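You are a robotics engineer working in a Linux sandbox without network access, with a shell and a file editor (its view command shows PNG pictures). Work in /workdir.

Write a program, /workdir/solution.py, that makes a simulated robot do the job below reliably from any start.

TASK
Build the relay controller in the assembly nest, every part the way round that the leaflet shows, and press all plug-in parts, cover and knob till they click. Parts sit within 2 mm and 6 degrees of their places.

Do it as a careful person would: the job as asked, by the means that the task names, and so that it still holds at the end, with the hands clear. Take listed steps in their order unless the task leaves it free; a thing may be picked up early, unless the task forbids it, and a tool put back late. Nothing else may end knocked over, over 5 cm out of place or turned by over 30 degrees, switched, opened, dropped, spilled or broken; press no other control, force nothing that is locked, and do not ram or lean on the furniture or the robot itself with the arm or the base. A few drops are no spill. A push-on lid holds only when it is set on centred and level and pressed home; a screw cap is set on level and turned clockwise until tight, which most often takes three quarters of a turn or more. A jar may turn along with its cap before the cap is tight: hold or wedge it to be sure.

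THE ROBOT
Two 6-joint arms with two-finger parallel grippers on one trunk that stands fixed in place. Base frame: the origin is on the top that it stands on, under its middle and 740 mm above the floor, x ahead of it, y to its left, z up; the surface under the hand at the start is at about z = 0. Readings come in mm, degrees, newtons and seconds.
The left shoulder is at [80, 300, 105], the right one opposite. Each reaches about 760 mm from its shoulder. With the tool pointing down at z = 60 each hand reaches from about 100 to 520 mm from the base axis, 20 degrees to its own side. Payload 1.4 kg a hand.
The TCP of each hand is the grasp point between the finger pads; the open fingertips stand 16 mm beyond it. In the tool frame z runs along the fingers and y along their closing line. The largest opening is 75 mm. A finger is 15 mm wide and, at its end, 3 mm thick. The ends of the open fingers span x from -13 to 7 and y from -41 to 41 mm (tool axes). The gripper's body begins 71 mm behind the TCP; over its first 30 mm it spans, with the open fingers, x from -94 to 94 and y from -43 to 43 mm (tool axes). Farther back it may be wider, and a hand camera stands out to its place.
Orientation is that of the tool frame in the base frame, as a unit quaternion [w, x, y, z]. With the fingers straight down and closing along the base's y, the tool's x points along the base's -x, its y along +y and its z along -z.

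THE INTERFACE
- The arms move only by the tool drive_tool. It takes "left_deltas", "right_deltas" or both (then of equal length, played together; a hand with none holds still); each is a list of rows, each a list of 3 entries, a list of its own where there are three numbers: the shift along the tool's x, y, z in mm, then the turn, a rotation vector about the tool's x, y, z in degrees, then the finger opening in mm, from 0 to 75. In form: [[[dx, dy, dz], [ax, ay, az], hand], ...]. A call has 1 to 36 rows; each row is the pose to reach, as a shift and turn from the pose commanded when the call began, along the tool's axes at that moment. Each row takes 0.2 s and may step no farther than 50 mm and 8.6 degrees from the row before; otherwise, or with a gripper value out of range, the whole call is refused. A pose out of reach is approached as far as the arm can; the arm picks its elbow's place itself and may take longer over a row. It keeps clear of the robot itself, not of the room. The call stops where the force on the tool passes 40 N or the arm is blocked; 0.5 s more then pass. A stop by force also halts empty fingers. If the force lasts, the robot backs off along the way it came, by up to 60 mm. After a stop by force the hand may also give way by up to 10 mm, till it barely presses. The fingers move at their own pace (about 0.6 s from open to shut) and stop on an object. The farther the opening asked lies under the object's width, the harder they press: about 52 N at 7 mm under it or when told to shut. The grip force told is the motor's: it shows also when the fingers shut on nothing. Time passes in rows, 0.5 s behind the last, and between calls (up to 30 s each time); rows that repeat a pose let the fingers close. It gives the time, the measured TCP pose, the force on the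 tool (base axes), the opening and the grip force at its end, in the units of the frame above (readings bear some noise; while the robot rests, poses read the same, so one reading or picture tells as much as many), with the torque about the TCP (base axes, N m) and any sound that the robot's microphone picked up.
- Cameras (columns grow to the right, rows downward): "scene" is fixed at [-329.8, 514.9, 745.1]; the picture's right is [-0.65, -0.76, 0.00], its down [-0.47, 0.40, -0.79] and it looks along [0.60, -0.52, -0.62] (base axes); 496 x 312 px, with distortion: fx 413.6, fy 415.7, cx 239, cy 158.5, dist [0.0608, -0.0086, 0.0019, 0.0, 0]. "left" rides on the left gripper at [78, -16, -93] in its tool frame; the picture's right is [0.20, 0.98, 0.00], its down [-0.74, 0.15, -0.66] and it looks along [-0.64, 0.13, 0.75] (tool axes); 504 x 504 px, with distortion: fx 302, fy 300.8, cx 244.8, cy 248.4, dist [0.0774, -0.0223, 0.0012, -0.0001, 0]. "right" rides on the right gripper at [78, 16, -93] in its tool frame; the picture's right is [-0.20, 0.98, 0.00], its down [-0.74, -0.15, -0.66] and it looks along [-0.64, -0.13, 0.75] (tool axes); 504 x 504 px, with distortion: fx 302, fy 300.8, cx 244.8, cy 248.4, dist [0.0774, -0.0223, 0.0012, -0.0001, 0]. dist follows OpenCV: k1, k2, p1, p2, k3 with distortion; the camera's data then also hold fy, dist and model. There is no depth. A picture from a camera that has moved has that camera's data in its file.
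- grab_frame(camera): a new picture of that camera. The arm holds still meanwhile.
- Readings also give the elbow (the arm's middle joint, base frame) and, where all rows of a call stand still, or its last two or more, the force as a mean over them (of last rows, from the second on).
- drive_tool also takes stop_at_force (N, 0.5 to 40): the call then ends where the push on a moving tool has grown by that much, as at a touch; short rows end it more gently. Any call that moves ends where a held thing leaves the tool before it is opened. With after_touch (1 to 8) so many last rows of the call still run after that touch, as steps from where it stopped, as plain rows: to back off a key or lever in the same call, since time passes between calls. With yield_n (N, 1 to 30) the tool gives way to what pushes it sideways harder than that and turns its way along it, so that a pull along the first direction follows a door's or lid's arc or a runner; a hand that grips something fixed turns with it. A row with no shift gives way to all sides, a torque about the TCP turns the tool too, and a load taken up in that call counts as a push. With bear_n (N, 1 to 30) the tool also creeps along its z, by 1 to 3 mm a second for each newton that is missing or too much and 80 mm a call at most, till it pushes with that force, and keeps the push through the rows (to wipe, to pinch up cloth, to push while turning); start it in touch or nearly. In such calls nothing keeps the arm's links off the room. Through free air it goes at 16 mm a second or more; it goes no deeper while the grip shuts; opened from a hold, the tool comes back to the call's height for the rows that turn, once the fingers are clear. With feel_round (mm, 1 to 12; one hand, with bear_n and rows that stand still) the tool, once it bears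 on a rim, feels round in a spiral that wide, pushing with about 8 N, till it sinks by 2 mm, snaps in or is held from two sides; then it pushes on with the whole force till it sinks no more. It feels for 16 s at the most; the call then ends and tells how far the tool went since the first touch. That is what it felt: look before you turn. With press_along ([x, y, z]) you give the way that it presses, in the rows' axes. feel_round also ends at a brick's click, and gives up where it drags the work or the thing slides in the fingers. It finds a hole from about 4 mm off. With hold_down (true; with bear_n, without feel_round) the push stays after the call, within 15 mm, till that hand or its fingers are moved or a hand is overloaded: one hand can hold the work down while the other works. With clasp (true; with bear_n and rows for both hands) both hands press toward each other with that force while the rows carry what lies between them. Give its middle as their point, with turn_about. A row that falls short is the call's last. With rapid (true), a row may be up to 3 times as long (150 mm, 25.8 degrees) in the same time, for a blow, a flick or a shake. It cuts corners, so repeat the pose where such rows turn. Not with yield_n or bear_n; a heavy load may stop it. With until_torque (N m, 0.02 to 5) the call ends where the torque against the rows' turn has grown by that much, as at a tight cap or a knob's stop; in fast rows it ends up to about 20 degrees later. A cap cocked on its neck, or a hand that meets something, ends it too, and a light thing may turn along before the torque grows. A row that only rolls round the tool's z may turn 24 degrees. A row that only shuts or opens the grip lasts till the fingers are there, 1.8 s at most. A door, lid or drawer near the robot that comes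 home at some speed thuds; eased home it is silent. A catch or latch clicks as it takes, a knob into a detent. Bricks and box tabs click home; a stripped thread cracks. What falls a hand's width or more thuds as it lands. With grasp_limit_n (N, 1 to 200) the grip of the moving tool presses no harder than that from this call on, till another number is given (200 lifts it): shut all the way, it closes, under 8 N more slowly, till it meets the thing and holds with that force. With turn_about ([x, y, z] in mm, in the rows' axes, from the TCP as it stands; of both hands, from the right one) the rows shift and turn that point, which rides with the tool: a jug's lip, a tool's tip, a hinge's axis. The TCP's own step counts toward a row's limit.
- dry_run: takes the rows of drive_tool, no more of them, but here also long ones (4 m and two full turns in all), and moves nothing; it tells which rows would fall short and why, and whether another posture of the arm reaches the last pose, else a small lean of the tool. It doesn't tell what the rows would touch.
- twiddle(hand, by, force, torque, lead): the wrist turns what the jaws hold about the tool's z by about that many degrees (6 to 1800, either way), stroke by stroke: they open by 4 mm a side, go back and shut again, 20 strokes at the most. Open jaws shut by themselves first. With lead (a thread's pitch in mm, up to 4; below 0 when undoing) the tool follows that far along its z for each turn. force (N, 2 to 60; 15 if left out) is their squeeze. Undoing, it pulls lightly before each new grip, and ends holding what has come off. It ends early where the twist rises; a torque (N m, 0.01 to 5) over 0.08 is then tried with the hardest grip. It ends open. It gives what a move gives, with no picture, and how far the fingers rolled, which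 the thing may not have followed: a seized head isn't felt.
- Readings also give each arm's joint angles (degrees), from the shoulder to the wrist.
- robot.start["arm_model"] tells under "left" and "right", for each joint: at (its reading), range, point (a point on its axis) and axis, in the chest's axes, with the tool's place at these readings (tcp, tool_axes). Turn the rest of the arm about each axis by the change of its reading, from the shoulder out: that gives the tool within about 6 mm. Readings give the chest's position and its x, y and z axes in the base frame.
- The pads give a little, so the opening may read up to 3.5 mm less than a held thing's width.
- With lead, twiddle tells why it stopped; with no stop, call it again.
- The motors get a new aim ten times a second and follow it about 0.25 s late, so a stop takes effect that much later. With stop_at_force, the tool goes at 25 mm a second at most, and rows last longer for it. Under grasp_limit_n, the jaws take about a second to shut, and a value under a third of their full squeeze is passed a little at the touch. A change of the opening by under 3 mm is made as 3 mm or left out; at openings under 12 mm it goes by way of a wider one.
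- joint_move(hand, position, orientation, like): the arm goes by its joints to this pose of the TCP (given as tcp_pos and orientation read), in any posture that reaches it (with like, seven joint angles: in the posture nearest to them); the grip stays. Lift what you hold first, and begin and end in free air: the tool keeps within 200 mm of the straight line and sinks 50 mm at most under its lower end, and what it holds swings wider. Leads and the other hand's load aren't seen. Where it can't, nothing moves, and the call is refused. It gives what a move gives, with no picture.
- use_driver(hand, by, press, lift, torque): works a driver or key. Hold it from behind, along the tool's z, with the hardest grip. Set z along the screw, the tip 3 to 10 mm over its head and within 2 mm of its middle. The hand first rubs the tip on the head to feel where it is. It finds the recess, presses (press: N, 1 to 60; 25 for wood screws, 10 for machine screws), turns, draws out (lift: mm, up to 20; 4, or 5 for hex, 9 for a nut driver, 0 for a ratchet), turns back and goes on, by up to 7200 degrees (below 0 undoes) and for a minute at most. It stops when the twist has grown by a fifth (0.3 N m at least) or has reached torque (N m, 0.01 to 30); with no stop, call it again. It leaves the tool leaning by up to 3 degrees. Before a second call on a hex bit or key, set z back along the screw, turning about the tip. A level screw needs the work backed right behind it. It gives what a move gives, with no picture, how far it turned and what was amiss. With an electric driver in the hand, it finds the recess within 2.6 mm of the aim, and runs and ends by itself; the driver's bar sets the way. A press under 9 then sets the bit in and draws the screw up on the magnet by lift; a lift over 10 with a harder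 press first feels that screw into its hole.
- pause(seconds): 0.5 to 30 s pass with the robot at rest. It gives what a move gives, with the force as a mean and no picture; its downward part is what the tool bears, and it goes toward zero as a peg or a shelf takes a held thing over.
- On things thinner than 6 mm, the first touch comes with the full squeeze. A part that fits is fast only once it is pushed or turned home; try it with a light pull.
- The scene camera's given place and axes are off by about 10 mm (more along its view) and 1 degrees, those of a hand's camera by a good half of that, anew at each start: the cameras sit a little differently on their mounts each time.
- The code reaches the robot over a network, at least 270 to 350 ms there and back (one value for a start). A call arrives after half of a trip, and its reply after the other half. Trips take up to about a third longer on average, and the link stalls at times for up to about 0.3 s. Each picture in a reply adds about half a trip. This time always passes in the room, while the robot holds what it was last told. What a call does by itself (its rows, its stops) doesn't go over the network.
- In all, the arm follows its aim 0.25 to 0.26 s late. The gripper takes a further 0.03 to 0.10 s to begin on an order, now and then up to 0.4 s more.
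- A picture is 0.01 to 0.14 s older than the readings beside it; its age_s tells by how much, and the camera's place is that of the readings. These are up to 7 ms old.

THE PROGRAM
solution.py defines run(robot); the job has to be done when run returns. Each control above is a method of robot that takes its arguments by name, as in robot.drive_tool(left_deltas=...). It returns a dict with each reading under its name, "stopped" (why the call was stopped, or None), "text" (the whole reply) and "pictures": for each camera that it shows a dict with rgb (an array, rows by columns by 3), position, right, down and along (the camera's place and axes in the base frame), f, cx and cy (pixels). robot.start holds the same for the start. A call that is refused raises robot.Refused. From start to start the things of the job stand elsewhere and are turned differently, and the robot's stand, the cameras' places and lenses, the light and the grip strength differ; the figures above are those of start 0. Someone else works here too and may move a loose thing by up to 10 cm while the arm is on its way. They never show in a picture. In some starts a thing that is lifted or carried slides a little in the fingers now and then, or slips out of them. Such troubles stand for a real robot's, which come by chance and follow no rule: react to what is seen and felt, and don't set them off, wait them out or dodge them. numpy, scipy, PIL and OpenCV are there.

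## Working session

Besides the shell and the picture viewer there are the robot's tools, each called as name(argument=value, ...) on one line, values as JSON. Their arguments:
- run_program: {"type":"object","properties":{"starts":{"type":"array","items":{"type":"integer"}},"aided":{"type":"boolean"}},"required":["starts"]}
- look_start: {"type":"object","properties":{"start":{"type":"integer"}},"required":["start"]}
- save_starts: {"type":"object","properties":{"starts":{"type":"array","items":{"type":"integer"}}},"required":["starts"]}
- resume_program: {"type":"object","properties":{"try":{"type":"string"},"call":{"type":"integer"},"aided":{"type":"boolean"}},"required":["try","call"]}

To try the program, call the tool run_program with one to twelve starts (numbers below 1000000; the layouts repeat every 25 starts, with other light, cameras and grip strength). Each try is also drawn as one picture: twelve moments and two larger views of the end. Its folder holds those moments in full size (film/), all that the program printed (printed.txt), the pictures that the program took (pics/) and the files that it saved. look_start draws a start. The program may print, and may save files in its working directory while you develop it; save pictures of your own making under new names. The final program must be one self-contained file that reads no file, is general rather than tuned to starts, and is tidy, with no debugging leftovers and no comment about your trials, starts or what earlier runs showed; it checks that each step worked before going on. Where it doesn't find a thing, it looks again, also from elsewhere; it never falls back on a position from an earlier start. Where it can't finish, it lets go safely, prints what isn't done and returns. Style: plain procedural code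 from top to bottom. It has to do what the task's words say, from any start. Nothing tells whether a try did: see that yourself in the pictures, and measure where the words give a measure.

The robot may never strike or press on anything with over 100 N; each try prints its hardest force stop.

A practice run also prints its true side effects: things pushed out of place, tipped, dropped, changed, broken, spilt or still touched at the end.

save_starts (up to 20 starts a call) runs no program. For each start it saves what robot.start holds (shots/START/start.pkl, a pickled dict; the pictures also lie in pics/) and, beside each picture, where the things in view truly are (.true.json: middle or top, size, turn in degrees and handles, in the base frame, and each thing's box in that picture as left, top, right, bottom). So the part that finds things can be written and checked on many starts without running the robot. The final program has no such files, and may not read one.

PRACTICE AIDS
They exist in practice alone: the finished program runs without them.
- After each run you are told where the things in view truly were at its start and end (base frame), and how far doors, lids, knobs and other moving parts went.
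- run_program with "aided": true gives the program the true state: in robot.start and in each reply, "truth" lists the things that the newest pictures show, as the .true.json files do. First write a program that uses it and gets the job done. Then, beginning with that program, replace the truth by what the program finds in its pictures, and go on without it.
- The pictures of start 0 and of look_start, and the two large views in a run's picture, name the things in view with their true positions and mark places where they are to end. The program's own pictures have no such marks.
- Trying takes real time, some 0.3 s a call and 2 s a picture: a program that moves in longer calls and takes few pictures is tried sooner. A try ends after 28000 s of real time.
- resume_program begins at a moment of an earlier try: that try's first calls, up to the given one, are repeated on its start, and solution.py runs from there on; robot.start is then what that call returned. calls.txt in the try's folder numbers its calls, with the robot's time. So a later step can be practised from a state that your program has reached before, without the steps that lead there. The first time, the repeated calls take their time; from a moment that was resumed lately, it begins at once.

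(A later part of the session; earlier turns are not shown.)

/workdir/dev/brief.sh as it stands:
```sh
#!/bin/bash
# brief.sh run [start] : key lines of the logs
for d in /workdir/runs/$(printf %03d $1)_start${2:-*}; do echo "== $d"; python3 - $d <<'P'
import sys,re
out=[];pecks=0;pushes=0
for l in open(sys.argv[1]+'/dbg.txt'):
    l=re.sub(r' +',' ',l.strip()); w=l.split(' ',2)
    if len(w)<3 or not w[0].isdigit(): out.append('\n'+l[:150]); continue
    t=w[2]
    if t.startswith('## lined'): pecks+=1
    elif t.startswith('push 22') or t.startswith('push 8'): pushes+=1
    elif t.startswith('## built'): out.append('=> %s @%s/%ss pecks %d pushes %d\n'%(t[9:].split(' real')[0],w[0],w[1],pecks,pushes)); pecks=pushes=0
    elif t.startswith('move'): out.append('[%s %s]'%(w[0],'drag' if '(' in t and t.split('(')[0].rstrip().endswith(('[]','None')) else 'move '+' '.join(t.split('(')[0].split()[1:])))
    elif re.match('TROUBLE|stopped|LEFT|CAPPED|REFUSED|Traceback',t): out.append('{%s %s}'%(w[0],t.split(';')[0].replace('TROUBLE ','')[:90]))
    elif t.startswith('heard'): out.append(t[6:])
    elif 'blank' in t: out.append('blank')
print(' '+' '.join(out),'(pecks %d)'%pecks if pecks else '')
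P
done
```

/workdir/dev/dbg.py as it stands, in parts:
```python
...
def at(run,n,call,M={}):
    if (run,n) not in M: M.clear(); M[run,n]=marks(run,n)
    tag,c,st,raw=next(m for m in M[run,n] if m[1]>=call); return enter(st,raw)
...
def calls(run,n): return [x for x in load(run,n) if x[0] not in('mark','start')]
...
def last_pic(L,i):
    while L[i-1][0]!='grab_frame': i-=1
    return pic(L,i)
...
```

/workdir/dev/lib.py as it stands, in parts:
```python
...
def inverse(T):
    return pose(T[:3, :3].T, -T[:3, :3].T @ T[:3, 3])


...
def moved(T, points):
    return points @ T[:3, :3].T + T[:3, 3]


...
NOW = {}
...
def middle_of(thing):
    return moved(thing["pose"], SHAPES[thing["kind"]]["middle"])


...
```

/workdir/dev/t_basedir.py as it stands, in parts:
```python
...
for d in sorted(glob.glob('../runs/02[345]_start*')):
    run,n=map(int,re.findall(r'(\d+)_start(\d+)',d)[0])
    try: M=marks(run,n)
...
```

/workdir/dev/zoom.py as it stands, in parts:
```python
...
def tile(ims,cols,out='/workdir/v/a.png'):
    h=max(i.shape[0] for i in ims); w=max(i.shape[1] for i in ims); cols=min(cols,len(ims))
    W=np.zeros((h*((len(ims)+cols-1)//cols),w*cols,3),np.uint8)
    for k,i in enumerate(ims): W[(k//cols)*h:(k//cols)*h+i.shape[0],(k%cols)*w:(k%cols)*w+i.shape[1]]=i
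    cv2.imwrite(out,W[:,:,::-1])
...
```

run_program(starts=[609,617,621,603,608,623,613,602,604,610,612,622])

```text
start 609: the program ran to its end; ended at 1827 s after 857 calls; force stops 0; side effects: none; picture: runs/030_start609/film.png
truly, at the start (base frame, mm): dark grey housing base middle [233.0, 141.0, 7.0], turned -125.0 degrees; blue main board middle [242.0, -224.0, 13.0], turned -171.0 degrees; yellow plug-in relay middle [421.0, -190.0, 15.0], turned -59.0 degrees; teal plug-in relay middle [761.0, -308.0, 7.0], turned 55.0 degrees; yellow plug-in relay middle [473.0, -471.0, 7.0], turned 21.0 degrees; red fuse carrier middle [448.0, -345.0, 5.0], turned -44.0 degrees; green terminal plug middle [359.0, -320.0, 7.0], turned -81.0 degrees; orange terminal plug middle [534.0, -196.0, 7.0], turned 34.0 degrees; small display board middle [781.0, -450.0, 18.0], turned -87.0 degrees; pale grey housing cover middle [335.0, -16.0, 20.0], turned -180.0 degrees; black knob middle [744.0, -120.0, 8.0], turned -59.0 degrees; foam kit tray middle [594.0, -382.0, 7.0], turned -45.0 degrees; controller leaflet middle [574.0, 59.0, 133.0], turned -42.0 degrees; rework bin middle [60.0, 626.0, 30.0], turned -45.0 degrees
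truly, at the end (base frame, mm): dark grey housing base middle [403.0, -184.0, 15.0], turned -45.0 degrees; blue main board middle [406.0, -187.0, 27.0], turned -45.0 degrees; green terminal plug middle [344.0, -124.0, 38.0], turned -45.0 degrees; orange terminal plug middle [469.0, -249.0, 38.0], turned -45.0 degrees; pale grey housing cover middle [407.0, -187.0, 37.0], turned -45.0 degrees; black knob middle [432.0, -229.0, 64.0], turned -7.0 degrees; rework bin middle [60.0, 626.0, 30.0], turned -45.0 degrees; foam kit tray middle [594.0, -382.0, 7.0], turned -45.0 degrees
The relay controller is built.

start 617: the program ran to its end; ended at 1423 s after 746 calls; force stops 0; side effects: none; picture: runs/030_start617/film.png
truly, at the start (base frame, mm): dark grey housing base middle [366.0, 347.0, 7.0], turned 167.0 degrees; blue main board middle [637.0, 308.0, 13.0], turned -146.0 degrees; yellow plug-in relay middle [338.0, 125.0, 15.0], turned 3.0 degrees; teal plug-in relay middle [477.0, 125.0, 7.0], turned 130.0 degrees; red fuse carrier middle [295.0, -84.0, 5.0], turned -42.0 degrees; green terminal plug middle [430.0, 64.0, 7.0], turned -120.0 degrees; orange terminal plug middle [342.0, -51.0, 7.0], turned -128.0 degrees; small display board middle [398.0, -15.0, 18.0], turned -53.0 degrees; pale grey housing cover middle [805.0, 235.0, 20.0], turned 69.0 degrees; finished goods bin middle [258.0, -428.0, 30.0], turned -135.0 degrees; foam kit tray middle [184.0, -28.0, 7.0], turned -135.0 degrees; controller leaflet middle [558.0, -88.0, 133.0], turned -133.0 degrees
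truly, at the end (base frame, mm): dark grey housing base middle [381.0, 163.0, 15.0], turned -135.0 degrees; green terminal plug middle [440.0, 222.0, 38.0], turned -135.0 degrees; orange terminal plug middle [316.0, 97.0, 38.0], turned -134.0 degrees; pale grey housing cover middle [378.0, 160.0, 37.0], turned -135.0 degrees; black knob middle [336.0, 134.0, 64.0], turned 69.0 degrees; finished goods bin middle [258.0, -428.0, 30.0], turned -135.0 degrees; foam kit tray middle [184.0, -28.0, 7.0], turned -135.0 degrees
The relay controller is built.

start 621: the program ran to its end; ended at 1257 s after 664 calls; force stops 0; side effects: none; picture: runs/030_start621/film.png
truly, at the start (base frame, mm): dark grey housing base middle [296.0, 404.0, 7.0], turned -47.0 degrees; blue main board middle [576.0, 290.0, 13.0], turned 48.0 degrees; yellow plug-in relay middle [410.0, 62.0, 7.0], turned -169.0 degrees; teal plug-in relay middle [238.0, 278.0, 7.0], turned 122.0 degrees; yellow plug-in relay middle [69.0, -158.0, 7.0], turned -130.0 degrees; red fuse carrier middle [98.0, -121.0, 5.0], turned -128.0 degrees; green terminal plug middle [343.0, -14.0, 7.0], turned 54.0 degrees; orange terminal plug middle [296.0, -118.0, 7.0], turned -145.0 degrees; small display board middle [203.0, 146.0, 18.0], turned 78.0 degrees; pale grey housing cover middle [797.0, 282.0, 20.0], turned 102.0 degrees; black knob middle [237.0, -108.0, 8.0], turned -161.0 degrees; finished goods bin middle [258.0, -428.0, 30.0], turned -135.0 degrees; foam kit tray middle [184.0, -28.0, 7.0], turned -135.0 degrees; controller leaflet middle [589.0, -50.0, 133.0], turned -132.0 degrees
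truly, at the end (base frame, mm): dark grey housing base middle [382.0, 162.0, 15.0], turned -135.0 degrees; green terminal plug middle [441.0, 222.0, 38.0], turned -135.0 degrees; pale grey housing cover middle [378.0, 159.0, 37.0], turned -135.0 degrees; black knob middle [336.0, 134.0, 64.0], turned -122.0 degrees; finished goods bin middle [258.0, -428.0, 30.0], turned -135.0 degrees; foam kit tray middle [184.0, -28.0, 7.0], turned -135.0 degrees
The relay controller is built.

start 603: the program ran to its end; ended at 874 s after 344 calls; force stops 0; side effects: none; picture: runs/030_start603/film.png
truly, at the start (base frame, mm): dark grey housing base middle [332.0, 391.0, 7.0], turned 33.0 degrees; blue main board middle [620.0, 334.0, 13.0], turned -134.0 degrees; yellow plug-in relay middle [432.0, 141.0, 13.0], turned -45.0 degrees; teal plug-in relay middle [112.0, 195.0, 7.0], turned -114.0 degrees; yellow plug-in relay middle [422.0, 32.0, 7.0], turned -22.0 degrees; red fuse carrier middle [384.0, 193.0, 13.0], turned 10.0 degrees; green terminal plug middle [481.0, 171.0, 7.0], turned 68.0 degrees; orange terminal plug middle [179.0, 222.0, 7.0], turned 126.0 degrees; small display board middle [238.0, -136.0, 18.0], turned 35.0 degrees; pale grey housing cover middle [772.0, 282.0, 20.0], turned -105.0 degrees; black knob middle [231.0, -240.0, 8.0], turned -138.0 degrees; finished goods bin middle [258.0, -428.0, 30.0], turned -135.0 degrees; foam kit tray middle [184.0, -28.0, 7.0], turned -135.0 degrees; controller leaflet middle [556.0, -34.0, 133.0], turned -134.0 degrees
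truly, at the end (base frame, mm): dark grey housing base middle [381.0, 163.0, 15.0], turned -135.0 degrees; blue main board middle [378.0, 160.0, 27.0], turned -135.0 degrees; yellow plug-in relay middle [429.0, 204.0, 33.0], turned -138.0 degrees; teal plug-in relay middle [112.0, 195.0, 7.0], turned -114.0 degrees; yellow plug-in relay middle [378.0, 53.0, 7.0], turned -20.0 degrees; red fuse carrier middle [353.0, -12.0, 5.0], turned -8.0 degrees; green terminal plug middle [467.0, 148.0, 7.0], turned 68.0 degrees; orange terminal plug middle [179.0, 222.0, 7.0], turned 126.0 degrees; small display board middle [238.0, -136.0, 18.0], turned 35.0 degrees; pale grey housing cover middle [772.0, 282.0, 20.0], turned -105.0 degrees; black knob middle [231.0, -240.0, 8.0], turned -138.0 degrees; finished goods bin middle [258.0, -428.0, 30.0], turned -135.0 degrees; foam kit tray middle [184.0, -28.0, 7.0], turned -135.0 degrees
Not built in: yellow relay, teal relay, second yellow relay, fuse, display, cover, knob, orange plug, green plug

start 608: the program ran to its end; ended at 1305 s after 644 calls; force stops 0; side effects: none; picture: runs/030_start608/film.png
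truly, at the start (base frame, mm): dark grey housing base middle [485.0, 452.0, 7.0], turned -81.0 degrees; blue main board middle [590.0, 286.0, 13.0], turned -134.0 degrees; yellow plug-in relay middle [391.0, 162.0, 15.0], turned 168.0 degrees; teal plug-in relay middle [349.0, 206.0, 12.0], turned 135.0 degrees; yellow plug-in relay middle [438.0, 74.0, 7.0], turned -103.0 degrees; red fuse carrier middle [52.0, -92.0, 5.0], turned 126.0 degrees; green terminal plug middle [234.0, -153.0, 7.0], turned -73.0 degrees; orange terminal plug middle [201.0, 132.0, 7.0], turned -135.0 degrees; small display board middle [379.0, 14.0, 18.0], turned -153.0 degrees; pale grey housing cover middle [799.0, 255.0, 20.0], turned 148.0 degrees; black knob middle [272.0, 157.0, 8.0], turned 45.0 degrees; finished goods bin middle [258.0, -428.0, 30.0], turned -135.0 degrees; foam kit tray middle [184.0, -28.0, 7.0], turned -135.0 degrees; controller leaflet middle [563.0, -60.0, 133.0], turned -136.0 degrees
truly, at the end (base frame, mm): dark grey housing base middle [381.0, 163.0, 15.0], turned -135.0 degrees; green terminal plug middle [440.0, 222.0, 38.0], turned -135.0 degrees; orange terminal plug middle [316.0, 97.0, 38.0], turned -135.0 degrees; pale grey housing cover middle [378.0, 159.0, 37.0], turned -135.0 degrees; black knob middle [335.0, 134.0, 64.0], turned 93.0 degrees; finished goods bin middle [258.0, -428.0, 30.0], turned -135.0 degrees; foam kit tray middle [184.0, -28.0, 7.0], turned -135.0 degrees
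The relay controller is built.

start 623: the program ran to its end; ended at 1299 s after 735 calls; force stops 0; side effects: none; picture: runs/030_start623/film.png
truly, at the start (base frame, mm): dark grey housing base middle [177.0, 160.0, 7.0], turned 90.0 degrees; blue main board middle [355.0, 194.0, 13.0], turned 104.0 degrees; yellow plug-in relay middle [316.0, -488.0, 7.0], turned 5.0 degrees; teal plug-in relay middle [434.0, -232.0, 7.0], turned 88.0 degrees; yellow plug-in relay middle [404.0, -499.0, 7.0], turned 152.0 degrees; red fuse carrier middle [318.0, -32.0, 13.0], turned -26.0 degrees; green terminal plug middle [163.0, -87.0, 7.0], turned -32.0 degrees; orange terminal plug middle [256.0, -277.0, 7.0], turned 52.0 degrees; small display board middle [416.0, -366.0, 18.0], turned 118.0 degrees; pale grey housing cover middle [530.0, 239.0, 20.0], turned -72.0 degrees; black knob middle [405.0, -289.0, 8.0], turned -27.0 degrees; controller leaflet middle [601.0, -165.0, 133.0], turned -91.0 degrees; foam kit tray middle [188.0, -335.0, 7.0], turned -85.0 degrees; finished goods bin middle [635.0, -570.0, 30.0], turned -90.0 degrees
truly, at the end (base frame, mm): dark grey housing base middle [305.0, -65.0, 15.0], turned -90.0 degrees; blue main board middle [305.0, -70.0, 27.0], turned -90.0 degrees; green terminal plug middle [305.0, 18.0, 38.0], turned -89.0 degrees; orange terminal plug middle [305.0, -158.0, 38.0], turned -89.0 degrees; pale grey housing cover middle [305.0, -70.0, 37.0], turned -90.0 degrees; black knob middle [293.0, -118.0, 64.0], turned -155.0 degrees; foam kit tray middle [188.0, -335.0, 7.0], turned -85.0 degrees; controller leaflet middle [601.0, -165.0, 133.0], turned -91.0 degrees
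The relay controller is built.

start 613: the program ran to its end; ended at 1273 s after 633 calls; force stops 0; side effects: none; picture: runs/030_start613/film.png
truly, at the start (base frame, mm): dark grey housing base middle [90.0, 127.0, 7.0], turned 163.0 degrees; blue main board middle [361.0, 247.0, 13.0], turned -93.0 degrees; yellow plug-in relay middle [417.0, -346.0, 7.0], turned -132.0 degrees; teal plug-in relay middle [197.0, -304.0, 7.0], turned 28.0 degrees; yellow plug-in relay middle [453.0, -82.0, 7.0], turned 139.0 degrees; red fuse carrier middle [348.0, -67.0, 13.0], turned -20.0 degrees; green terminal plug middle [212.0, 3.0, 7.0], turned 0.0 degrees; orange terminal plug middle [440.0, -231.0, 7.0], turned -25.0 degrees; small display board middle [487.0, -453.0, 18.0], turned -86.0 degrees; pale grey housing cover middle [441.0, 197.0, 20.0], turned -86.0 degrees; black knob middle [535.0, -336.0, 8.0], turned 87.0 degrees; foam kit tray middle [300.0, -340.0, 7.0], turned -90.0 degrees; controller leaflet middle [606.0, -90.0, 133.0], turned -88.0 degrees; finished goods bin middle [635.0, -570.0, 30.0], turned -90.0 degrees
truly, at the end (base frame, mm): dark grey housing base middle [305.0, -66.0, 15.0], turned -90.0 degrees; blue main board middle [305.0, -71.0, 27.0], turned -90.0 degrees; green terminal plug middle [305.0, 17.0, 38.0], turned -90.0 degrees; orange terminal plug middle [306.0, -159.0, 38.0], turned -90.0 degrees; pale grey housing cover middle [305.0, -70.0, 37.0], turned -90.0 degrees; black knob middle [293.0, -119.0, 64.0], turned 129.0 degrees; foam kit tray middle [300.0, -340.0, 7.0], turned -90.0 degrees
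The relay controller is built.

start 602: the program ran to its end; ended at 1266 s after 697 calls; force stops 0; side effects: none; picture: runs/030_start602/film.png
truly, at the start (base frame, mm): dark grey housing base middle [335.0, 432.0, 7.0], turned -48.0 degrees; blue main board middle [533.0, 203.0, 13.0], turned -131.0 degrees; yellow plug-in relay middle [289.0, -78.0, 7.0], turned 79.0 degrees; teal plug-in relay middle [382.0, 147.0, 15.0], turned 154.0 degrees; yellow plug-in relay middle [327.0, 182.0, 13.0], turned 135.0 degrees; red fuse carrier middle [94.0, -117.0, 5.0], turned 123.0 degrees; green terminal plug middle [355.0, -36.0, 7.0], turned 73.0 degrees; orange terminal plug middle [229.0, -256.0, 7.0], turned -93.0 degrees; small display board middle [344.0, -206.0, 18.0], turned -69.0 degrees; pale grey housing cover middle [775.0, 286.0, 20.0], turned 28.0 degrees; black knob middle [300.0, -170.0, 8.0], turned -177.0 degrees; finished goods bin middle [258.0, -428.0, 30.0], turned -135.0 degrees; foam kit tray middle [184.0, -28.0, 7.0], turned -135.0 degrees; controller leaflet middle [589.0, -45.0, 133.0], turned -135.0 degrees
truly, at the end (base frame, mm): dark grey housing base middle [381.0, 162.0, 15.0], turned -135.0 degrees; blue main board middle [378.0, 159.0, 27.0], turned -135.0 degrees; green terminal plug middle [439.0, 221.0, 38.0], turned -135.0 degrees; orange terminal plug middle [316.0, 96.0, 38.0], turned -134.0 degrees; pale grey housing cover middle [378.0, 159.0, 37.0], turned -135.0 degrees; black knob middle [335.0, 133.0, 64.0], turned 87.0 degrees; finished goods bin middle [258.0, -428.0, 30.0], turned -135.0 degrees; foam kit tray middle [184.0, -28.0, 7.0], turned -135.0 degrees
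The relay controller is built.

start 604: the program ran to its end; ended at 1142 s after 573 calls; force stops 0; side effects: none; picture: runs/030_start604/film.png
truly, at the start (base frame, mm): dark grey housing base middle [262.0, 307.0, 7.0], turned -151.0 degrees; blue main board middle [650.0, 398.0, 13.0], turned 31.0 degrees; yellow plug-in relay middle [478.0, 70.0, 7.0], turned -149.0 degrees; teal plug-in relay middle [154.0, 111.0, 7.0], turned 127.0 degrees; yellow plug-in relay middle [346.0, -22.0, 7.0], turned 66.0 degrees; red fuse carrier middle [141.0, -205.0, 5.0], turned 51.0 degrees; green terminal plug middle [258.0, 72.0, 7.0], turned -46.0 degrees; orange terminal plug middle [212.0, 138.0, 7.0], turned 153.0 degrees; small display board middle [255.0, -130.0, 18.0], turned 49.0 degrees; pale grey housing cover middle [614.0, 201.0, 20.0], turned -137.0 degrees; black knob middle [396.0, 67.0, 8.0], turned 161.0 degrees; finished goods bin middle [258.0, -428.0, 30.0], turned -135.0 degrees; foam kit tray middle [184.0, -28.0, 7.0], turned -135.0 degrees; controller leaflet middle [582.0, -45.0, 133.0], turned -135.0 degrees
truly, at the end (base frame, mm): dark grey housing base middle [381.0, 163.0, 15.0], turned -135.0 degrees; green terminal plug middle [440.0, 221.0, 38.0], turned -135.0 degrees; orange terminal plug middle [316.0, 97.0, 38.0], turned -135.0 degrees; pale grey housing cover middle [378.0, 159.0, 37.0], turned -135.0 degrees; finished goods bin middle [258.0, -428.0, 30.0], turned -135.0 degrees; foam kit tray middle [184.0, -28.0, 7.0], turned -135.0 degrees
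The relay controller is built.

start 610: the program ran to its end; ended at 1411 s after 765 calls; force stops 0; side effects: none; picture: runs/030_start610/film.png
truly, at the start (base frame, mm): dark grey housing base middle [317.0, 247.0, 7.0], turned 64.0 degrees; blue main board middle [454.0, 461.0, 13.0], turned -15.0 degrees; yellow plug-in relay middle [410.0, 188.0, 15.0], turned 158.0 degrees; teal plug-in relay middle [394.0, 99.0, 12.0], turned -46.0 degrees; yellow plug-in relay middle [424.0, 15.0, 7.0], turned -9.0 degrees; red fuse carrier middle [199.0, 130.0, 5.0], turned 58.0 degrees; green terminal plug middle [482.0, 124.0, 7.0], turned 105.0 degrees; orange terminal plug middle [242.0, -248.0, 7.0], turned 72.0 degrees; small display board middle [381.0, -48.0, 18.0], turned 34.0 degrees; pale grey housing cover middle [622.0, 215.0, 20.0], turned -124.0 degrees; black knob middle [311.0, -157.0, 8.0], turned 44.0 degrees; finished goods bin middle [258.0, -428.0, 30.0], turned -135.0 degrees; foam kit tray middle [184.0, -28.0, 7.0], turned -135.0 degrees; controller leaflet middle [612.0, -36.0, 133.0], turned -134.0 degrees
truly, at the end (base frame, mm): dark grey housing base middle [381.0, 163.0, 15.0], turned -135.0 degrees; blue main board middle [378.0, 159.0, 27.0], turned -135.0 degrees; green terminal plug middle [440.0, 221.0, 38.0], turned -135.0 degrees; orange terminal plug middle [316.0, 97.0, 38.0], turned -136.0 degrees; pale grey housing cover middle [378.0, 159.0, 37.0], turned -135.0 degrees; black knob middle [336.0, 134.0, 64.0], turned -2.0 degrees; finished goods bin middle [258.0, -428.0, 30.0], turned -135.0 degrees; foam kit tray middle [184.0, -28.0, 7.0], turned -135.0 degrees
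The relay controller is built.

start 612: the program ran to its end; ended at 1144 s after 634 calls; force stops 0; side effects: none; picture: runs/030_start612/film.png
truly, at the start (base frame, mm): dark grey housing base middle [216.0, 305.0, 7.0], turned 96.0 degrees; blue main board middle [268.0, 552.0, 13.0], turned -66.0 degrees; yellow plug-in relay middle [142.0, -99.0, 7.0], turned 46.0 degrees; teal plug-in relay middle [334.0, 135.0, 24.0], turned 88.0 degrees; yellow plug-in relay middle [308.0, -227.0, 7.0], turned 137.0 degrees; red fuse carrier middle [450.0, -94.0, 5.0], turned 28.0 degrees; green terminal plug middle [115.0, 185.0, 7.0], turned 69.0 degrees; orange terminal plug middle [430.0, 257.0, 7.0], turned -170.0 degrees; small display board middle [81.0, 111.0, 18.0], turned 4.0 degrees; pale grey housing cover middle [540.0, 592.0, 20.0], turned 165.0 degrees; black knob middle [435.0, 125.0, 8.0], turned 143.0 degrees; controller leaflet middle [585.0, 232.0, 133.0], turned -89.0 degrees; finished goods bin middle [635.0, -270.0, 30.0], turned -90.0 degrees; foam kit tray middle [300.0, -40.0, 7.0], turned -90.0 degrees
truly, at the end (base frame, mm): dark grey housing base middle [305.0, 235.0, 15.0], turned -90.0 degrees; blue main board middle [304.0, 230.0, 27.0], turned -90.0 degrees; green terminal plug middle [304.0, 318.0, 38.0], turned -89.0 degrees; orange terminal plug middle [305.0, 142.0, 38.0], turned -90.0 degrees; pale grey housing cover middle [305.0, 230.0, 37.0], turned -90.0 degrees; black knob middle [293.0, 182.0, 64.0], turned -93.0 degrees; foam kit tray middle [300.0, -40.0, 7.0], turned -90.0 degrees; controller leaflet middle [585.0, 232.0, 133.0], turned -89.0 degrees
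The relay controller is built.

start 622: the program ran to its end; ended at 1348 s after 705 calls; force stops 0; side effects: none; picture: runs/030_start622/film.png
truly, at the start (base frame, mm): dark grey housing base middle [149.0, 143.0, 7.0], turned 170.0 degrees; blue main board middle [350.0, 210.0, 13.0], turned -90.0 degrees; yellow plug-in relay middle [512.0, -471.0, 7.0], turned -48.0 degrees; teal plug-in relay middle [458.0, -30.0, 7.0], turned 63.0 degrees; yellow plug-in relay middle [418.0, -112.0, 7.0], turned 76.0 degrees; red fuse carrier middle [378.0, -51.0, 5.0], turned -38.0 degrees; green terminal plug middle [399.0, 6.0, 7.0], turned -2.0 degrees; orange terminal plug middle [388.0, -496.0, 7.0], turned 7.0 degrees; small display board middle [417.0, -394.0, 18.0], turned -166.0 degrees; pale grey housing cover middle [495.0, 267.0, 20.0], turned -131.0 degrees; black knob middle [216.0, -142.0, 8.0], turned 37.0 degrees; foam kit tray middle [300.0, -340.0, 7.0], turned -90.0 degrees; controller leaflet middle [602.0, -113.0, 133.0], turned -88.0 degrees; finished goods bin middle [635.0, -570.0, 30.0], turned -90.0 degrees
truly, at the end (base frame, mm): dark grey housing base middle [305.0, -66.0, 15.0], turned -90.0 degrees; blue main board middle [305.0, -70.0, 27.0], turned -90.0 degrees; green terminal plug middle [305.0, 18.0, 38.0], turned -91.0 degrees; orange terminal plug middle [305.0, -158.0, 38.0], turned -89.0 degrees; pale grey housing cover middle [305.0, -70.0, 37.0], turned -90.0 degrees; black knob middle [293.0, -118.0, 64.0], turned 124.0 degrees; foam kit tray middle [300.0, -340.0, 7.0], turned -90.0 degrees
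The relay controller is built.
```

```bash
cd /workdir; dev/brief.sh 30 603; grep -n "built board" runs/030_start603/dbg.txt; awk '/built board/{f=1} f' runs/030_start603/dbg.txt | cut -c1-190 | head -120
```

```text
== /workdir/runs/030_start603
 [26 move yellow relay] [46 move fuse] [63 drag] [77 drag] => base @119/237s pecks 1 pushes 1
 => board @152/294s pecks 1 pushes 1
 [157 drag] {189 stopped: stopped in row 12 (left hand): the held thing left the tool} {190 the left arm was stopped on its way: stopped in row 12 (left hand): the held thing left th} {191 the yellow relay slipped out of the fingers} blank blank blank blank [257 move yellow relay [] None] {257 the yellow relay can't be moved} [261 drag] [271 drag] [281 drag] [291 drag] [301 drag] [314 move yellow relay [] None] {314 the yellow relay can't be moved} [318 move yellow relay [] None] {318 the yellow relay can't be moved} [324 move yellow relay [] None] {324 the yellow relay can't be moved} [328 move yellow relay [] None] {328 the yellow relay can't be moved} [332 move yellow relay [] None] {332 the yellow relay can't be moved} [338 move yellow relay [] None] {338 the yellow relay can't be moved} [342 move yellow relay [] None] {342 the yellow relay can't be moved} 
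91: 152   294 ## built board real 482 cpu 51
 152   294 ## built board real 482 cpu 51
 155   302    yellow relay 1 left q 0.81 lead 33 [280.2 -61.5  -2.5] [ 0.99 -0.1   0.  ]
 157   311    yellow relay 2 left q 0.78 lead 89 [279.8 -61.5  -1.8] [ 1.  0. -0.]
 157   311    flat True 0.76 [279.9 -61.4  -1.1] [ 1.  0. -0.]
 157   311 carry yellow relay None None
 157   311    hook -5 14
 157   311 move yellow relay [] ('right', np.float64(0.0), array([-24.43,  -8.89,   0.  ]))
 160   332    sight q 0.83 [123]
 161   334    settled 0 [ 0.07 -0.64  1.06]
 166   342    yellow relay 1 right q 0.84 lead 33 [272.6 -60.3   6.2] [ 1.   -0.02  0.01]
 168   349    yellow relay 2 right q 0.83 lead 78 [272.9 -58.9   6.2] [ 1.    0.   -0.01]
 168   349    flat True 0.83 [272.9 -58.9   6.2] [ 1.  0. -0.]
 168   349 carry yellow relay ('right', 24) 5
 168   349 ## plan yellow relay real 563 cpu 66
 170   356    sight q 0.84 [123]
 170   356    hover [ 2.1 -0.5  2.8  0.1 -0.2  0.2]
 171   358    settled 0 [-0.51 -0.07 -1.06]
 174   362    closed [-0.8 -0.3 -0.3 -0.1 -0.   0.1] 28.1 29.0
 176   363    held q 0.76 [0.76] [-0.6  0.  -0.5 -0.1  0.2  0. ] 2
 176   363 carry yellow relay ('right', 0) 0
 178   368    held q 0.72 [0.72] [ 0.7 -0.2  0.4 -0.1  0.5  0.2] 2
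 180   372    sight q 0.85 [102]
 180   372    hover [ 1.6 -1.7  3.8 -0.3  0.2  0.4]
 181   374    settled 0 [0.04 0.63 0.28]
 184   377    closed [-0.2  0.6  1.  -0.1 -0.1 -0.1] 28.1 29.0
 187   380    held q 0.81 [0.81] [ 0.2  0.8  0.4 -0.1  0.1  0.4] 2
 187   380 carry yellow relay ('left', 0) None
 187   380 ## held yellow relay real 621 cpu 67
 189   389       stopped: stopped in row 12 (left hand): the held thing left the tool; the commanded pose is now the measured one
 190   390 TROUBLE the left arm was stopped on its way: stopped in row 12 (left hand): the held thing left the tool; the commanded pose is now the measured one
 190   390 ## trouble yellow relay real 636 cpu 67
 191   391 TROUBLE the yellow relay slipped out of the fingers
 191   391 ## trouble yellow relay real 638 cpu 67
 195   398    yellow relay 1 left q 0.54 lead 13 [425.5 195.   47.2] [-0.06  0.92 -0.39]
 197   405    yellow relay 1 left q 0.60 lead 17 [491.8 121.    2.3] [ 0.96  0.18 -0.23]
 199   410    yellow relay blank 0.06
 201   412    yellow relay blank 0.04
 203   415    yellow relay blank 0.07
 207   421    yellow relay 1 left q 0.47 lead 97 [424.8 202.5   5. ] [0.08 0.12 0.99]
 209   427    yellow relay blank 0.22
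 211   432    yellow relay 1 left q 0.49 lead 9 [390.  213.7   6.5] [0.92 0.35 0.17]
 213   437    yellow relay 1 left q 0.42 lead 9 [391.9 213.4   6.8] [0.85 0.46 0.25]
 215   447    yellow relay 2 left q 0.48 lead 64 [392.3 214.2   6.3] [-0.78 -0.6   0.21]
 217   451    yellow relay 3 left q 0.39 lead 130 [426.1 190.9  21. ] [ 0.18 -0.98  0.06]
 255   516    yellow relay 1 left q 0.48 lead 7 [420.5  35.4  24.5] [ 0.08  0.95 -0.3 ]
 257   520    yellow relay 2 left q 0.85 lead 175 [426.8  26.8   0.7] [ 1.    0.01 -0.02]
 257   520    flat False 0.84 [426.5  26.9   0.8] [ 1.    0.   -0.01]
 257   520 carry yellow relay None None
 257   520 move yellow relay [] None
 257   520 TROUBLE the yellow relay can't be moved
 257   520 ## trouble yellow relay real 883 cpu 114
 259   551    yellow relay 1 left q 0.84 lead 57 [427.1  28.1  -0.6] [ 1.   -0.01  0.  ]
 261   558    yellow relay 2 left q 0.84 lead 140 [426.5  27.7   0.4] [ 1.    0.01 -0.01]
 261   558    flat False 0.84 [426.1  27.9   0.9] [ 1.    0.   -0.01]
 261   558 carry yellow relay None None
 261   558    hook -5 18
 261   558 move yellow relay [] ('left', np.float64(0.0), array([-30.07,  10.94,   0.  ]))
 263   573    sight q 0.78 [52]
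 264   575    settled 0 [-1.63  0.34 -1.35]
 269   583    yellow relay 1 left q 0.84 lead 4 [409.9  33.9   1.5] [ 1.   -0.01  0.02]
 271   590    yellow relay 2 left q 0.85 lead 94 [409.8  34.    1.3] [ 1.    0.01 -0.02]
 271   590    flat False 0.85 [409.6  34.    1.6] [ 1.    0.   -0.01]
 271   590 carry yellow relay None None
 271   590    hook -5 15
 271   590 move yellow relay [] ('left', np.float64(14.999999999999996), array([13.75, 23.82,  0.  ]))
 273   611    sight q 0.85 [81]
 274   613    settled 0 [-0.1   0.84 -1.19]
 279   621    yellow relay 1 left q 0.85 lead 85 [417.1  47.3   1.1] [ 1.   -0.01 -0.02]
 281   626    yellow relay 2 left q 0.85 lead 153 [417.6  48.3   0.7] [ 1.   -0.   -0.01]
 281   626    flat False 0.84 [417.5  48.5   1. ] [ 1.    0.   -0.01]
 281   626 carry yellow relay None None
 281   626    hook -5 20
 281   626 move yellow relay [] ('left', np.float64(29.999999999999993), array([-35.,   0.,   0.]))
 283   639    sight q 0.84 [113]
 284   641    settled 0 [-0.39  0.01  0.42]
 289   651    yellow relay 1 left q 0.84 lead 51 [396.7  47.1   1.1] [ 1.    0.01 -0.  ]
 291   656    yellow relay 2 left q 0.86 lead 197 [396.8  47.    0.4] [ 1.    0.01 -0.01]
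 291   656    flat True 0.86 [396.5  46.9   0.7] [ 1.    0.   -0.01]
 291   656 carry yellow relay None None
 291   656    hook -5 22
 291   656 move yellow relay [] ('left', np.float64(0.0), array([-32.89, -11.97,   0.  ]))
 293   662    sight q 0.82 [130]
 294   664    settled 0 [ 0.99  1.66 -0.58]
 299   672    yellow relay 1 left q 0.78 lead 39 [375.5  36.2   1.1] [ 1.   -0.02  0.  ]
 301   677    yellow relay 2 left q 0.82 lead 89 [375.1  35.7   0.7] [ 1.  0. -0.]
 301   677    flat True 0.83 [375.   35.9   1. ] [ 1.  0. -0.]
 301   677 carry yellow relay None None
 301   677    hook -5 15
 301   677 move yellow relay [] ('left', np.float64(0.0), array([13.75, 23.82,  0.  ]))
 304   688    sight q 0.83 [111]
 305   690    settled 0 [ 0.52 -0.02  0.26]
 310   698    yellow relay 1 left q 0.81 lead 1 [381.9  48.5   1.8] [ 1. -0.  0.]
 312   704    yellow relay 2 left q 0.78 lead 21 [382.5  48.9   1.3] [ 1.   -0.01 -0.  ]
 314   710    yellow relay 3 left q 0.78 lead 67 [382.1  48.8   0.9] [ 1. -0. -0.]
 314   710    flat False 0.78 [381.9  48.9   1.4] [ 1. -0. -0.]
 314   710 carry yellow relay None None
 314   710 move yellow relay [] None
 314   710 TROUBLE the yellow relay can't be moved
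 314   710 ## trouble yellow relay real 1155 cpu 170
 316   720    yellow relay 1 left q 0.77 lead 14 [383.1  49.6   0.5] [ 1.   -0.01 -0.  ]
 318   726    yellow relay 2 left q 0.78 lead 43 [382.3  49.    0.9] [ 1.   -0.01 -0.  ]
 318   726    flat False 0.79 [382.   49.2   1.3] [ 1. -0. -0.]
 318   726 carry yellow relay None None
 318   726 move yellow relay [] None
 318   726 TROUBLE the yellow relay can't be moved
 318   726 ## trouble yellow relay real 1192 cpu 189
 322   753    yellow relay 1 left q 0.79 lead 8 [381.7  48.6   0.6] [1.   0.01 0.02]
 324   758    yellow relay 2 left q 0.80 lead 55 [382.2  49.    0.3] [ 1.    0.01 -0.  ]
 324   758    flat False 0.80 [381.7  48.9   1. ] [ 1.  0. -0.]
 324   758 carry yellow relay None None
 324   758 move yellow relay [] None
 324   758 TROUBLE the yellow relay can't be moved
 324   758 ## trouble yellow relay real 1230 cpu 195
 326   766    yellow relay 1 left q 0.75 lead 7 [383.1  49.5  -0.1] [1. 0. 0.]
 328   772    yellow relay 2 left q 0.79 lead 47 [382.2  48.8   0.6] [ 1. -0.  0.]
 328   772    flat False 0.77 [381.7  49.1   1.5] [ 1. -0. -0.]
 328   772 carry yellow relay None None
 328   772 move yellow relay [] None
 328   772 TROUBLE the yellow relay can't be moved
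 328   772 ## trouble yellow relay real 1262 cpu 212
```

```bash
cd /workdir/dev; python - <<'E'
from dbg import *
L=calls(30,603)
ims=[last_pic(L,i) for i in (195,197,207,213,217,257,291,314,328)]
tile(ims,3)
E
```

```text
(no output)
```

View /workdir/v/a.png

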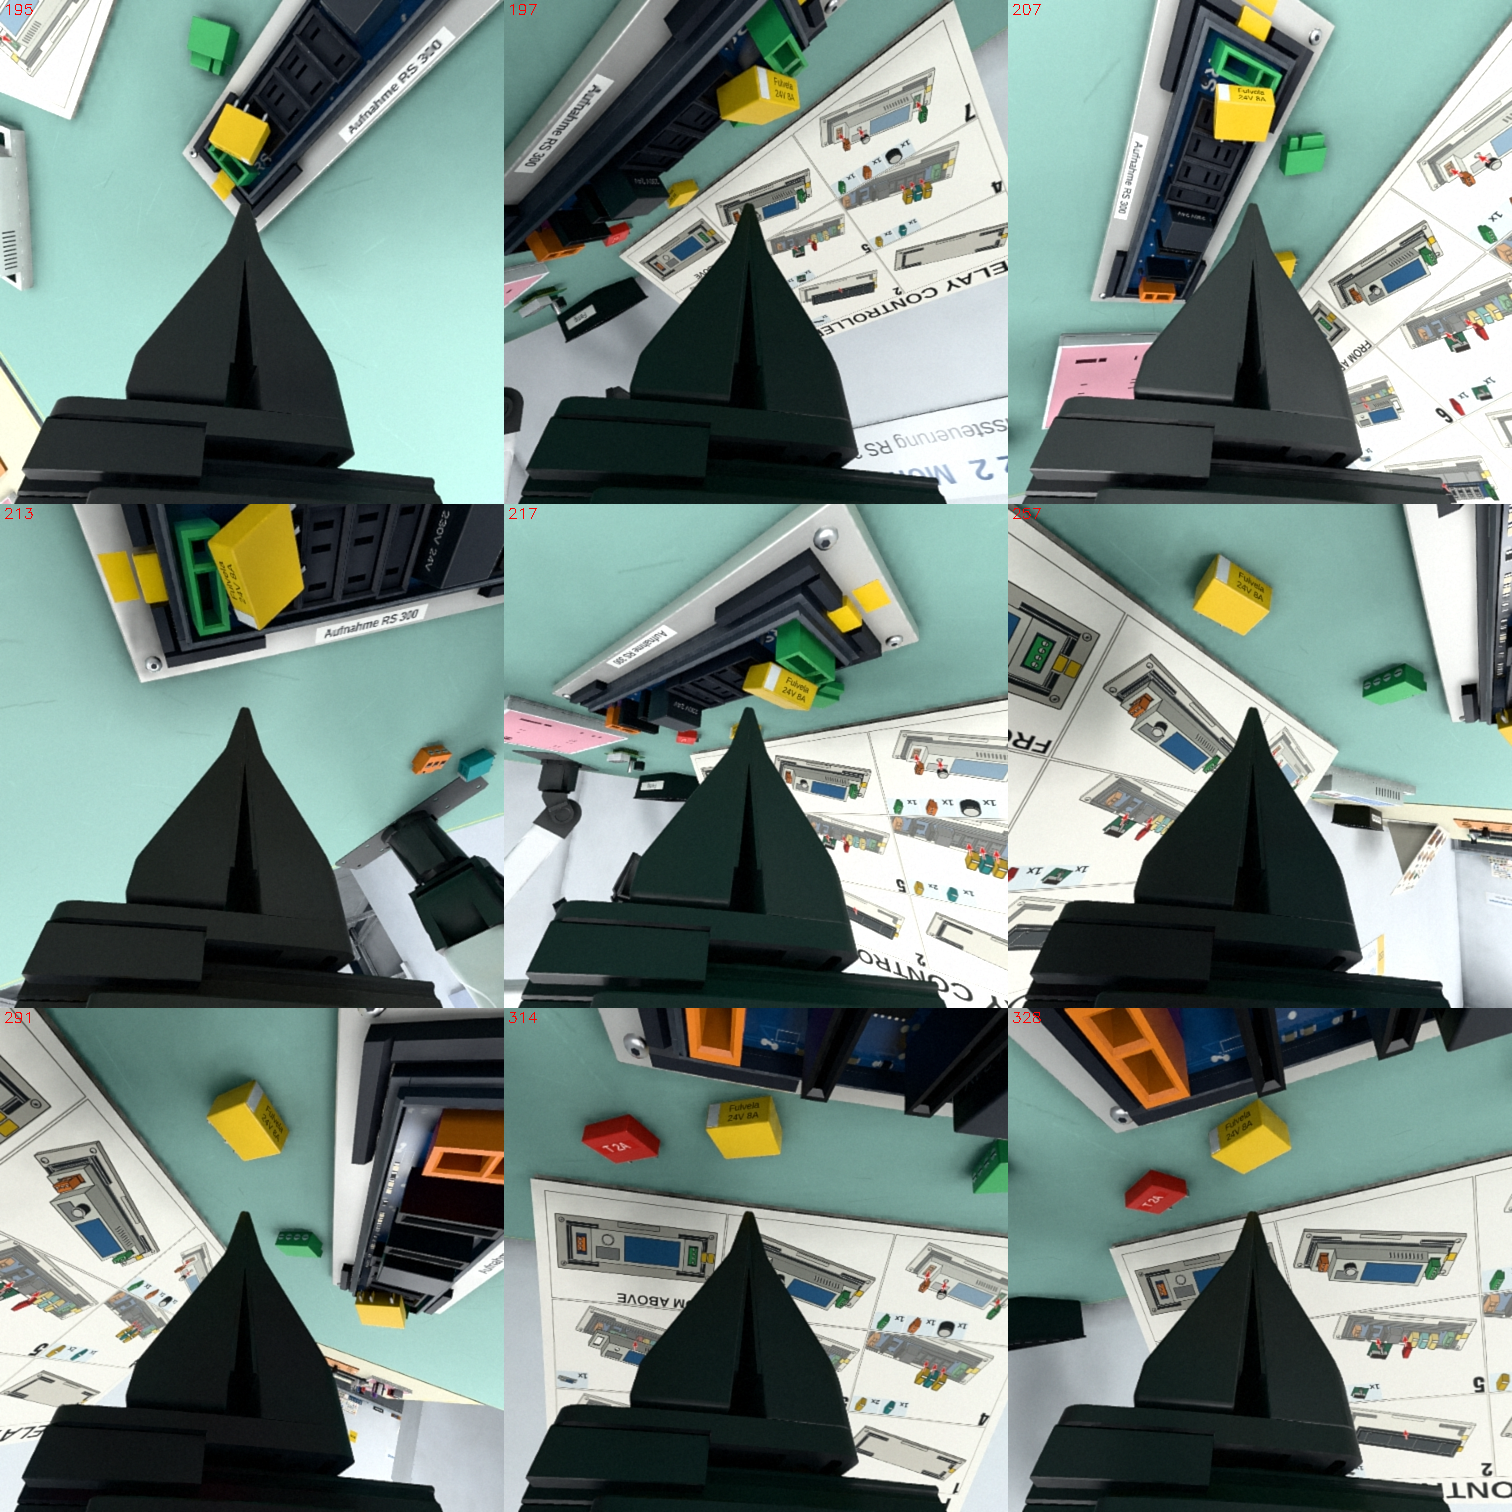

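```bash
cd /workdir/dev; grep -H "slipped out" ../runs/0{20,21,22,24,25,30}_*/dbg.txt | cut -c1-120; python - <<'E'
from dbg import *
import glob,re
for d in sorted(glob.glob('../runs/02[245]_start*')+glob.glob('../runs/030*')):
    t=open(d+'/dbg.txt').read()
    if 'slipped out' not in t: continue
    run,n=map(int,re.findall(r'(\d+)_start(\d+)',d)[0])
    for m in re.finditer(r'^ *(\d+) +\d+ TROUBLE the (.*) slipped out',t,re.M):
        try:
            at(run,n,int(m[1])); th=NOW['things'][m[2]]
            print(run,n,m[1],m[2],'in nest frame',moved(inverse(NOW['things']['nest']['pose']),middle_of(th)).round(0))
        except Exception as e: print(run,n,m[1],m[2],'?',repr(e)[:50])
at(30,603,257)
print({k:middle_of(t).round(0).tolist() for k,t in NOW['things'].items() if 'yellow' in k})
E
./brief.sh 30 | grep -v "pecks 1 pushes 1$" | cut -c1-330
```

```text
../runs/020_start101/dbg.txt:  39    76 TROUBLE the base slipped out of the fingers
../runs/021_start203/dbg.txt:  92   197 TROUBLE the second yellow relay slipped out of the fingers
../runs/022_start305/dbg.txt:  53   114 TROUBLE the fuse slipped out of the fingers
../runs/024_start409/dbg.txt:  89   193 TROUBLE the board slipped out of the fingers
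../runs/025_start509/dbg.txt: 143   290 TROUBLE the yellow relay slipped out of the fingers
../runs/025_start509/dbg.txt: 752  1692 TROUBLE the cover slipped out of the fingers
../runs/025_start517/dbg.txt: 527  1054 TROUBLE the cover slipped out of the fingers
../runs/030_start603/dbg.txt: 191   391 TROUBLE the yellow relay slipped out of the fingers
../runs/030_start610/dbg.txt: 595  1084 TROUBLE the orange plug slipped out of the fingers
22 305 53 fuse in nest frame [-54.  -6.  13.]
24 409 89 board in nest frame [ -90. -143.    7.]
25 509 143 yellow relay in nest frame [-57.  -0.  43.]
25 509 752 cover in nest frame [-155.   58.   20.]
25 517 527 cover in nest frame [-226.   90.   20.]
30 603 191 yellow relay in nest frame [-59.   2.  43.]
30 610 595 orange plug in nest frame [220. 117.  11.]
{'second yellow relay': [415.0, 34.0, 2.0], 'yellow relay': [410.0, 34.0, -0.0]}
== /workdir/runs/030_start602
 => board @139/229s pecks 2 pushes 1
 {167 the fingers missed the yellow relay} [169 move yellow relay] snap => yellow relay @244/422s pecks 3 pushes 3
 snap => green plug @692/1256s pecks 6 pushes 6
 
== /workdir/runs/030_start603
 [157 drag] {189 stopped: stopped in row 12 (left hand): the held thing left the tool} {190 the left arm was stopped on its way: stopped in row 12 (left hand): the held thing left th} {191 the yellow relay slipped out of the fingers} blank blank blank blank [257 move yellow relay [] None] {257 the yellow relay can't be moved} [2
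== /workdir/runs/030_start604
 snap => second yellow relay @316/618s pecks 3 pushes 3
 
== /workdir/runs/030_start608
 [331 move fuse] snap => fuse @402/802s pecks 2 pushes 2
 
== /workdir/runs/030_start609
 [182 drag] [194 drag] [204 drag] [216 drag] [226 drag] [238 drag] [250 move teal relay] snap => teal relay @324/662s pecks 2 pushes 2
 [395 move fuse] snap => fuse @466/952s pecks 2 pushes 2
 
== /workdir/runs/030_start610
 {167 the fingers missed the yellow relay} [169 move yellow relay] snap => yellow relay @232/416s pecks 2 pushes 2
 snap => teal relay @302/528s pecks 3 pushes 3
 [309 drag] [319 move second yellow relay] snap => second yellow relay @389/688s pecks 2 pushes 2
 [394 move fuse] snap => fuse @470/827s pecks 2 pushes 2
 
== /workdir/runs/030_start612
 => board @120/208s pecks 2 pushes 2
 snap => yellow relay @179/310s pecks 2 pushes 2
 snap => teal relay @287/472s pecks 7 pushes 7
 
== /workdir/runs/030_start613
 [202 move teal relay] [221 drag] snap => teal relay @291/589s pecks 3 pushes 3
 snap => second yellow relay @345/683s pecks 2 pushes 2
 
== /workdir/runs/030_start617
 [242 move teal relay] [265 move teal relay] snap => teal relay @348/619s pecks 2 pushes 3
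 
== /workdir/runs/030_start621
 snap => yellow relay @167/282s pecks 2 pushes 2
 [243 move second yellow relay] {244 stopped: stopped in row 11 (right hand): the arm was blocked (arm near the robot's body)} {245 the right arm was stopped on its way: stopped in row 11 (right hand): the arm was blocked } [251 move second yellow relay] snap => second yellow relay @325/574s pecks 2 pushes 2
 [422 drag] [433 drag] [443 drag] [453 drag] [465 drag] [475 drag] snap => cover @533/996s pecks 2 pushes 2
 
== /workdir/runs/030_start622
 [115 drag] [127 drag] [137 drag] [148 drag] [158 drag] [168 drag] [179 drag] snap => yellow relay @239/487s pecks 2 pushes 2
 {249 the teal relay isn't where it was} [253 drag] snap => teal relay @314/640s pecks 2 pushes 2
 snap => fuse @444/870s pecks 4 pushes 4
 snap => knob @572/1098s pecks 2 pushes 2
 
== /workdir/runs/030_start623
 snap => yellow relay @268/479s pecks 2 pushes 2
 snap => fuse @522/875s pecks 10 pushes 10
 
```

```bash
cd /workdir; ls -t exp | head; cat exp/$(ls -t exp | grep -i drop | head -1); cat dev/logger.py; awk '/slipped out/{f=1} f' runs/025_start509/dbg.txt | head -12 | cut -c1-160;  awk '/slipped out/{f=1} f' runs/022_start305/dbg.txt | head -12 | cut -c1-160; grep -n "MARK\b" src/*.py
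```

```text
resume.py
drop.py
drag.py
full.py
fine.py
feel.py
first.py
looks.py
survey.py
def drop(name,lean,height):
    th=locate(name); ways=ways_to_take(th,th['pose'])
    if not ways: raise Trouble('no way')
    take(th,ways[0]); hand=ways[0]['hand']; way=way_held(hand); th=NOW['held'][hand]
    turn=hinge(0,np.radians(lean))
    for T in [raised(T,height)@turn@yawed(0) for T in free_places(th,np.eye(4))]+[raised(T,height)@inverse(turn) for T in free_places(th,np.eye(4))]:
        tool=T@way['tool']; q=joints_for(hand,tool,4)
        if q is not None and arm_leeways(hand,q,surroundings([th])).min()>20 and leeway([(SHAPES[th['kind']]['bulk'],raised(T,-height))],surroundings([th],-100),50)>15:
            reach(hand,tool); set_jaws(hand,th['width']+15); set_jaws(hand,0)
            try: held_by(hand)
            except Trouble: pass
            return
    raise Trouble('no place to drop')
def run(robot):
    robot=Logged(robot); begin(robot); survey()
    for name,lean,height in [('cover',38,90),('display',45,70),('display',-45,60),('knob',60,40)]:
        try:
            NOW['doubt']=0
            if name in NOW['things'] and distance_from_shoulder(middle_of(NOW['things'][name]))>560: continue
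            drop(name,lean,height); mark('dropped '+name)
        except Trouble as t:
            say('NO DROP',name,t)
            try: free_hands()
            except Trouble: pass
            continue
        for attempt in range(3):
            try:
                NOW['doubt']=12*attempt; calibrate(); free_hands()
                hand=fetch(name); say('RECOVERED',name,attempt); NOW['doubt']=0; mark('held '+name); free_hands(); break
            except (Trouble,robot.Refused) as t: say('TROUBLE',t); mark('trouble '+name)
            if NOW['reply']['t']>1300: break
        if NOW['reply']['t']>1300: break
    mark('end')
# ---- development logging
import pickle as _pk, time as _tm, traceback as _tb
np.set_printoptions(precision=2,suppress=True,linewidth=200)
class Logged:
    def __init__(s,r): s.r=r; s.start=r.start; s.Refused=r.Refused; s.n=0; s.f=open('log.pkl','wb'); _pk.dump(('start',{},r.start),s.f); s.t0=_tm.time()
    def mark(s,tag):
        _pk.dump(('mark',dict(tag=tag,call=s.n),{k:v for k,v in NOW.items() if k!='robot'}),s.f); s.f.flush()
        say('##',tag,'real',round(_tm.time()-s.t0),'cpu',round(_tm.process_time()))
    def __getattr__(s,name):
        def f(**k):
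            try: r=getattr(s.r,name)(**k)
            except s.Refused as e:
                _pk.dump((name,k,str(e)),s.f); s.f.flush(); say('REFUSED',name,e); raise
            s.n+=1; _pk.dump((name,k,r),s.f); s.f.flush(); return r
        return f
def restore(robot,run,start,tag):
    f=open(f'/workdir/runs/{run:03d}_start{start}/log.pkl','rb')
    while True:
        n,k,r=_pk.load(f)
        if n=='mark' and k['tag']==tag: break
    NOW.clear(); NOW.update(r,robot=robot); robot.n=k['call']
_dbg=open('dbg.txt','w')
def say(*a): print('%4d %5.0f'%(NOW['robot'].n,NOW['reply']['t']),*a,file=_dbg,flush=True)
def mark(tag): NOW['robot'].mark(tag)
 143   290 TROUBLE the yellow relay slipped out of the fingers
 143   290 ## trouble yellow relay real 501 cpu 50
 147   302    yellow relay blank 0.39
 149   306    yellow relay blank 0.39
 153   312    yellow relay 1 right q 0.82 lead 23 [ 552.4 -155.5    7. ] [ 1.   -0.   -0.02]
 155   319    yellow relay 2 right q 0.83 lead 169 [ 552.4 -155.5    6.1] [ 1.    0.   -0.01]
 155   319    flat True 0.83 [ 552.4 -155.6    6. ] [ 1.  0. -0.]
 155   319 carry yellow relay None None
 155   319 move yellow relay ('right', np.float64(119.96150427670311), array([293.5 ,  59.99,   6.1 ])) False
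 157   326    sight q 0.83 [103]
 157   326    hover [ 0.4 -0.4  3.3  0.6 -0.6  0.2]
 158   328    settled 0 [-0.13 -0.38 -1.56]
  53   114 TROUBLE the fuse slipped out of the fingers
  53   114 ## trouble base real 181 cpu 27
  57   119    fuse 1 left q 0.76 lead 3 [292.8 274.3  12.2] [-1.    0.02 -0.01]
  59   127    fuse 2 left q 0.82 lead 32 [324.1 279.6  13.6] [ 1.   -0.03 -0.01]
  59   127    flat False 0.74 [323.6 281.5  12.4] [ 1.   -0.01 -0.  ]
  59   127 move fuse ('left', np.float64(107.28636675032949), array([426.07, -48.81,   4.7 ])) False
  61   135    hover q 0.78 [-0.7  1.7  1.7  0.2  1.2  0.3]
  62   137    settled 0 [0.77 1.23 0.32]
  65   141    closed [-0.2 -0.3  0.3 -0.2 -0.1 -0. ] 26.5 27.0
  67   142    held q 0.78 [0.78] [-1.4  0.3  0.3  0.2  0.9 -0.3] 2
  70   149    held q 0.82 [0.82] [ 0.6 -1.   0.7  0.3  0.1 -0.3] 2
  77   162    base 1 left q 0.83 lead 32 [177.4 232.7  -2.6] [ 0.04 -0.    1.  ]
src/35_bulk.py:12:MARK = make_bulk([box((-125, -111), 10, (7, 9))])
src/70_finding.py:58:    known = [(MARK if t["kind"] == "nest" and name not in LARGE else SHAPES[t["kind"]]["bulk"], t["pose"])
```

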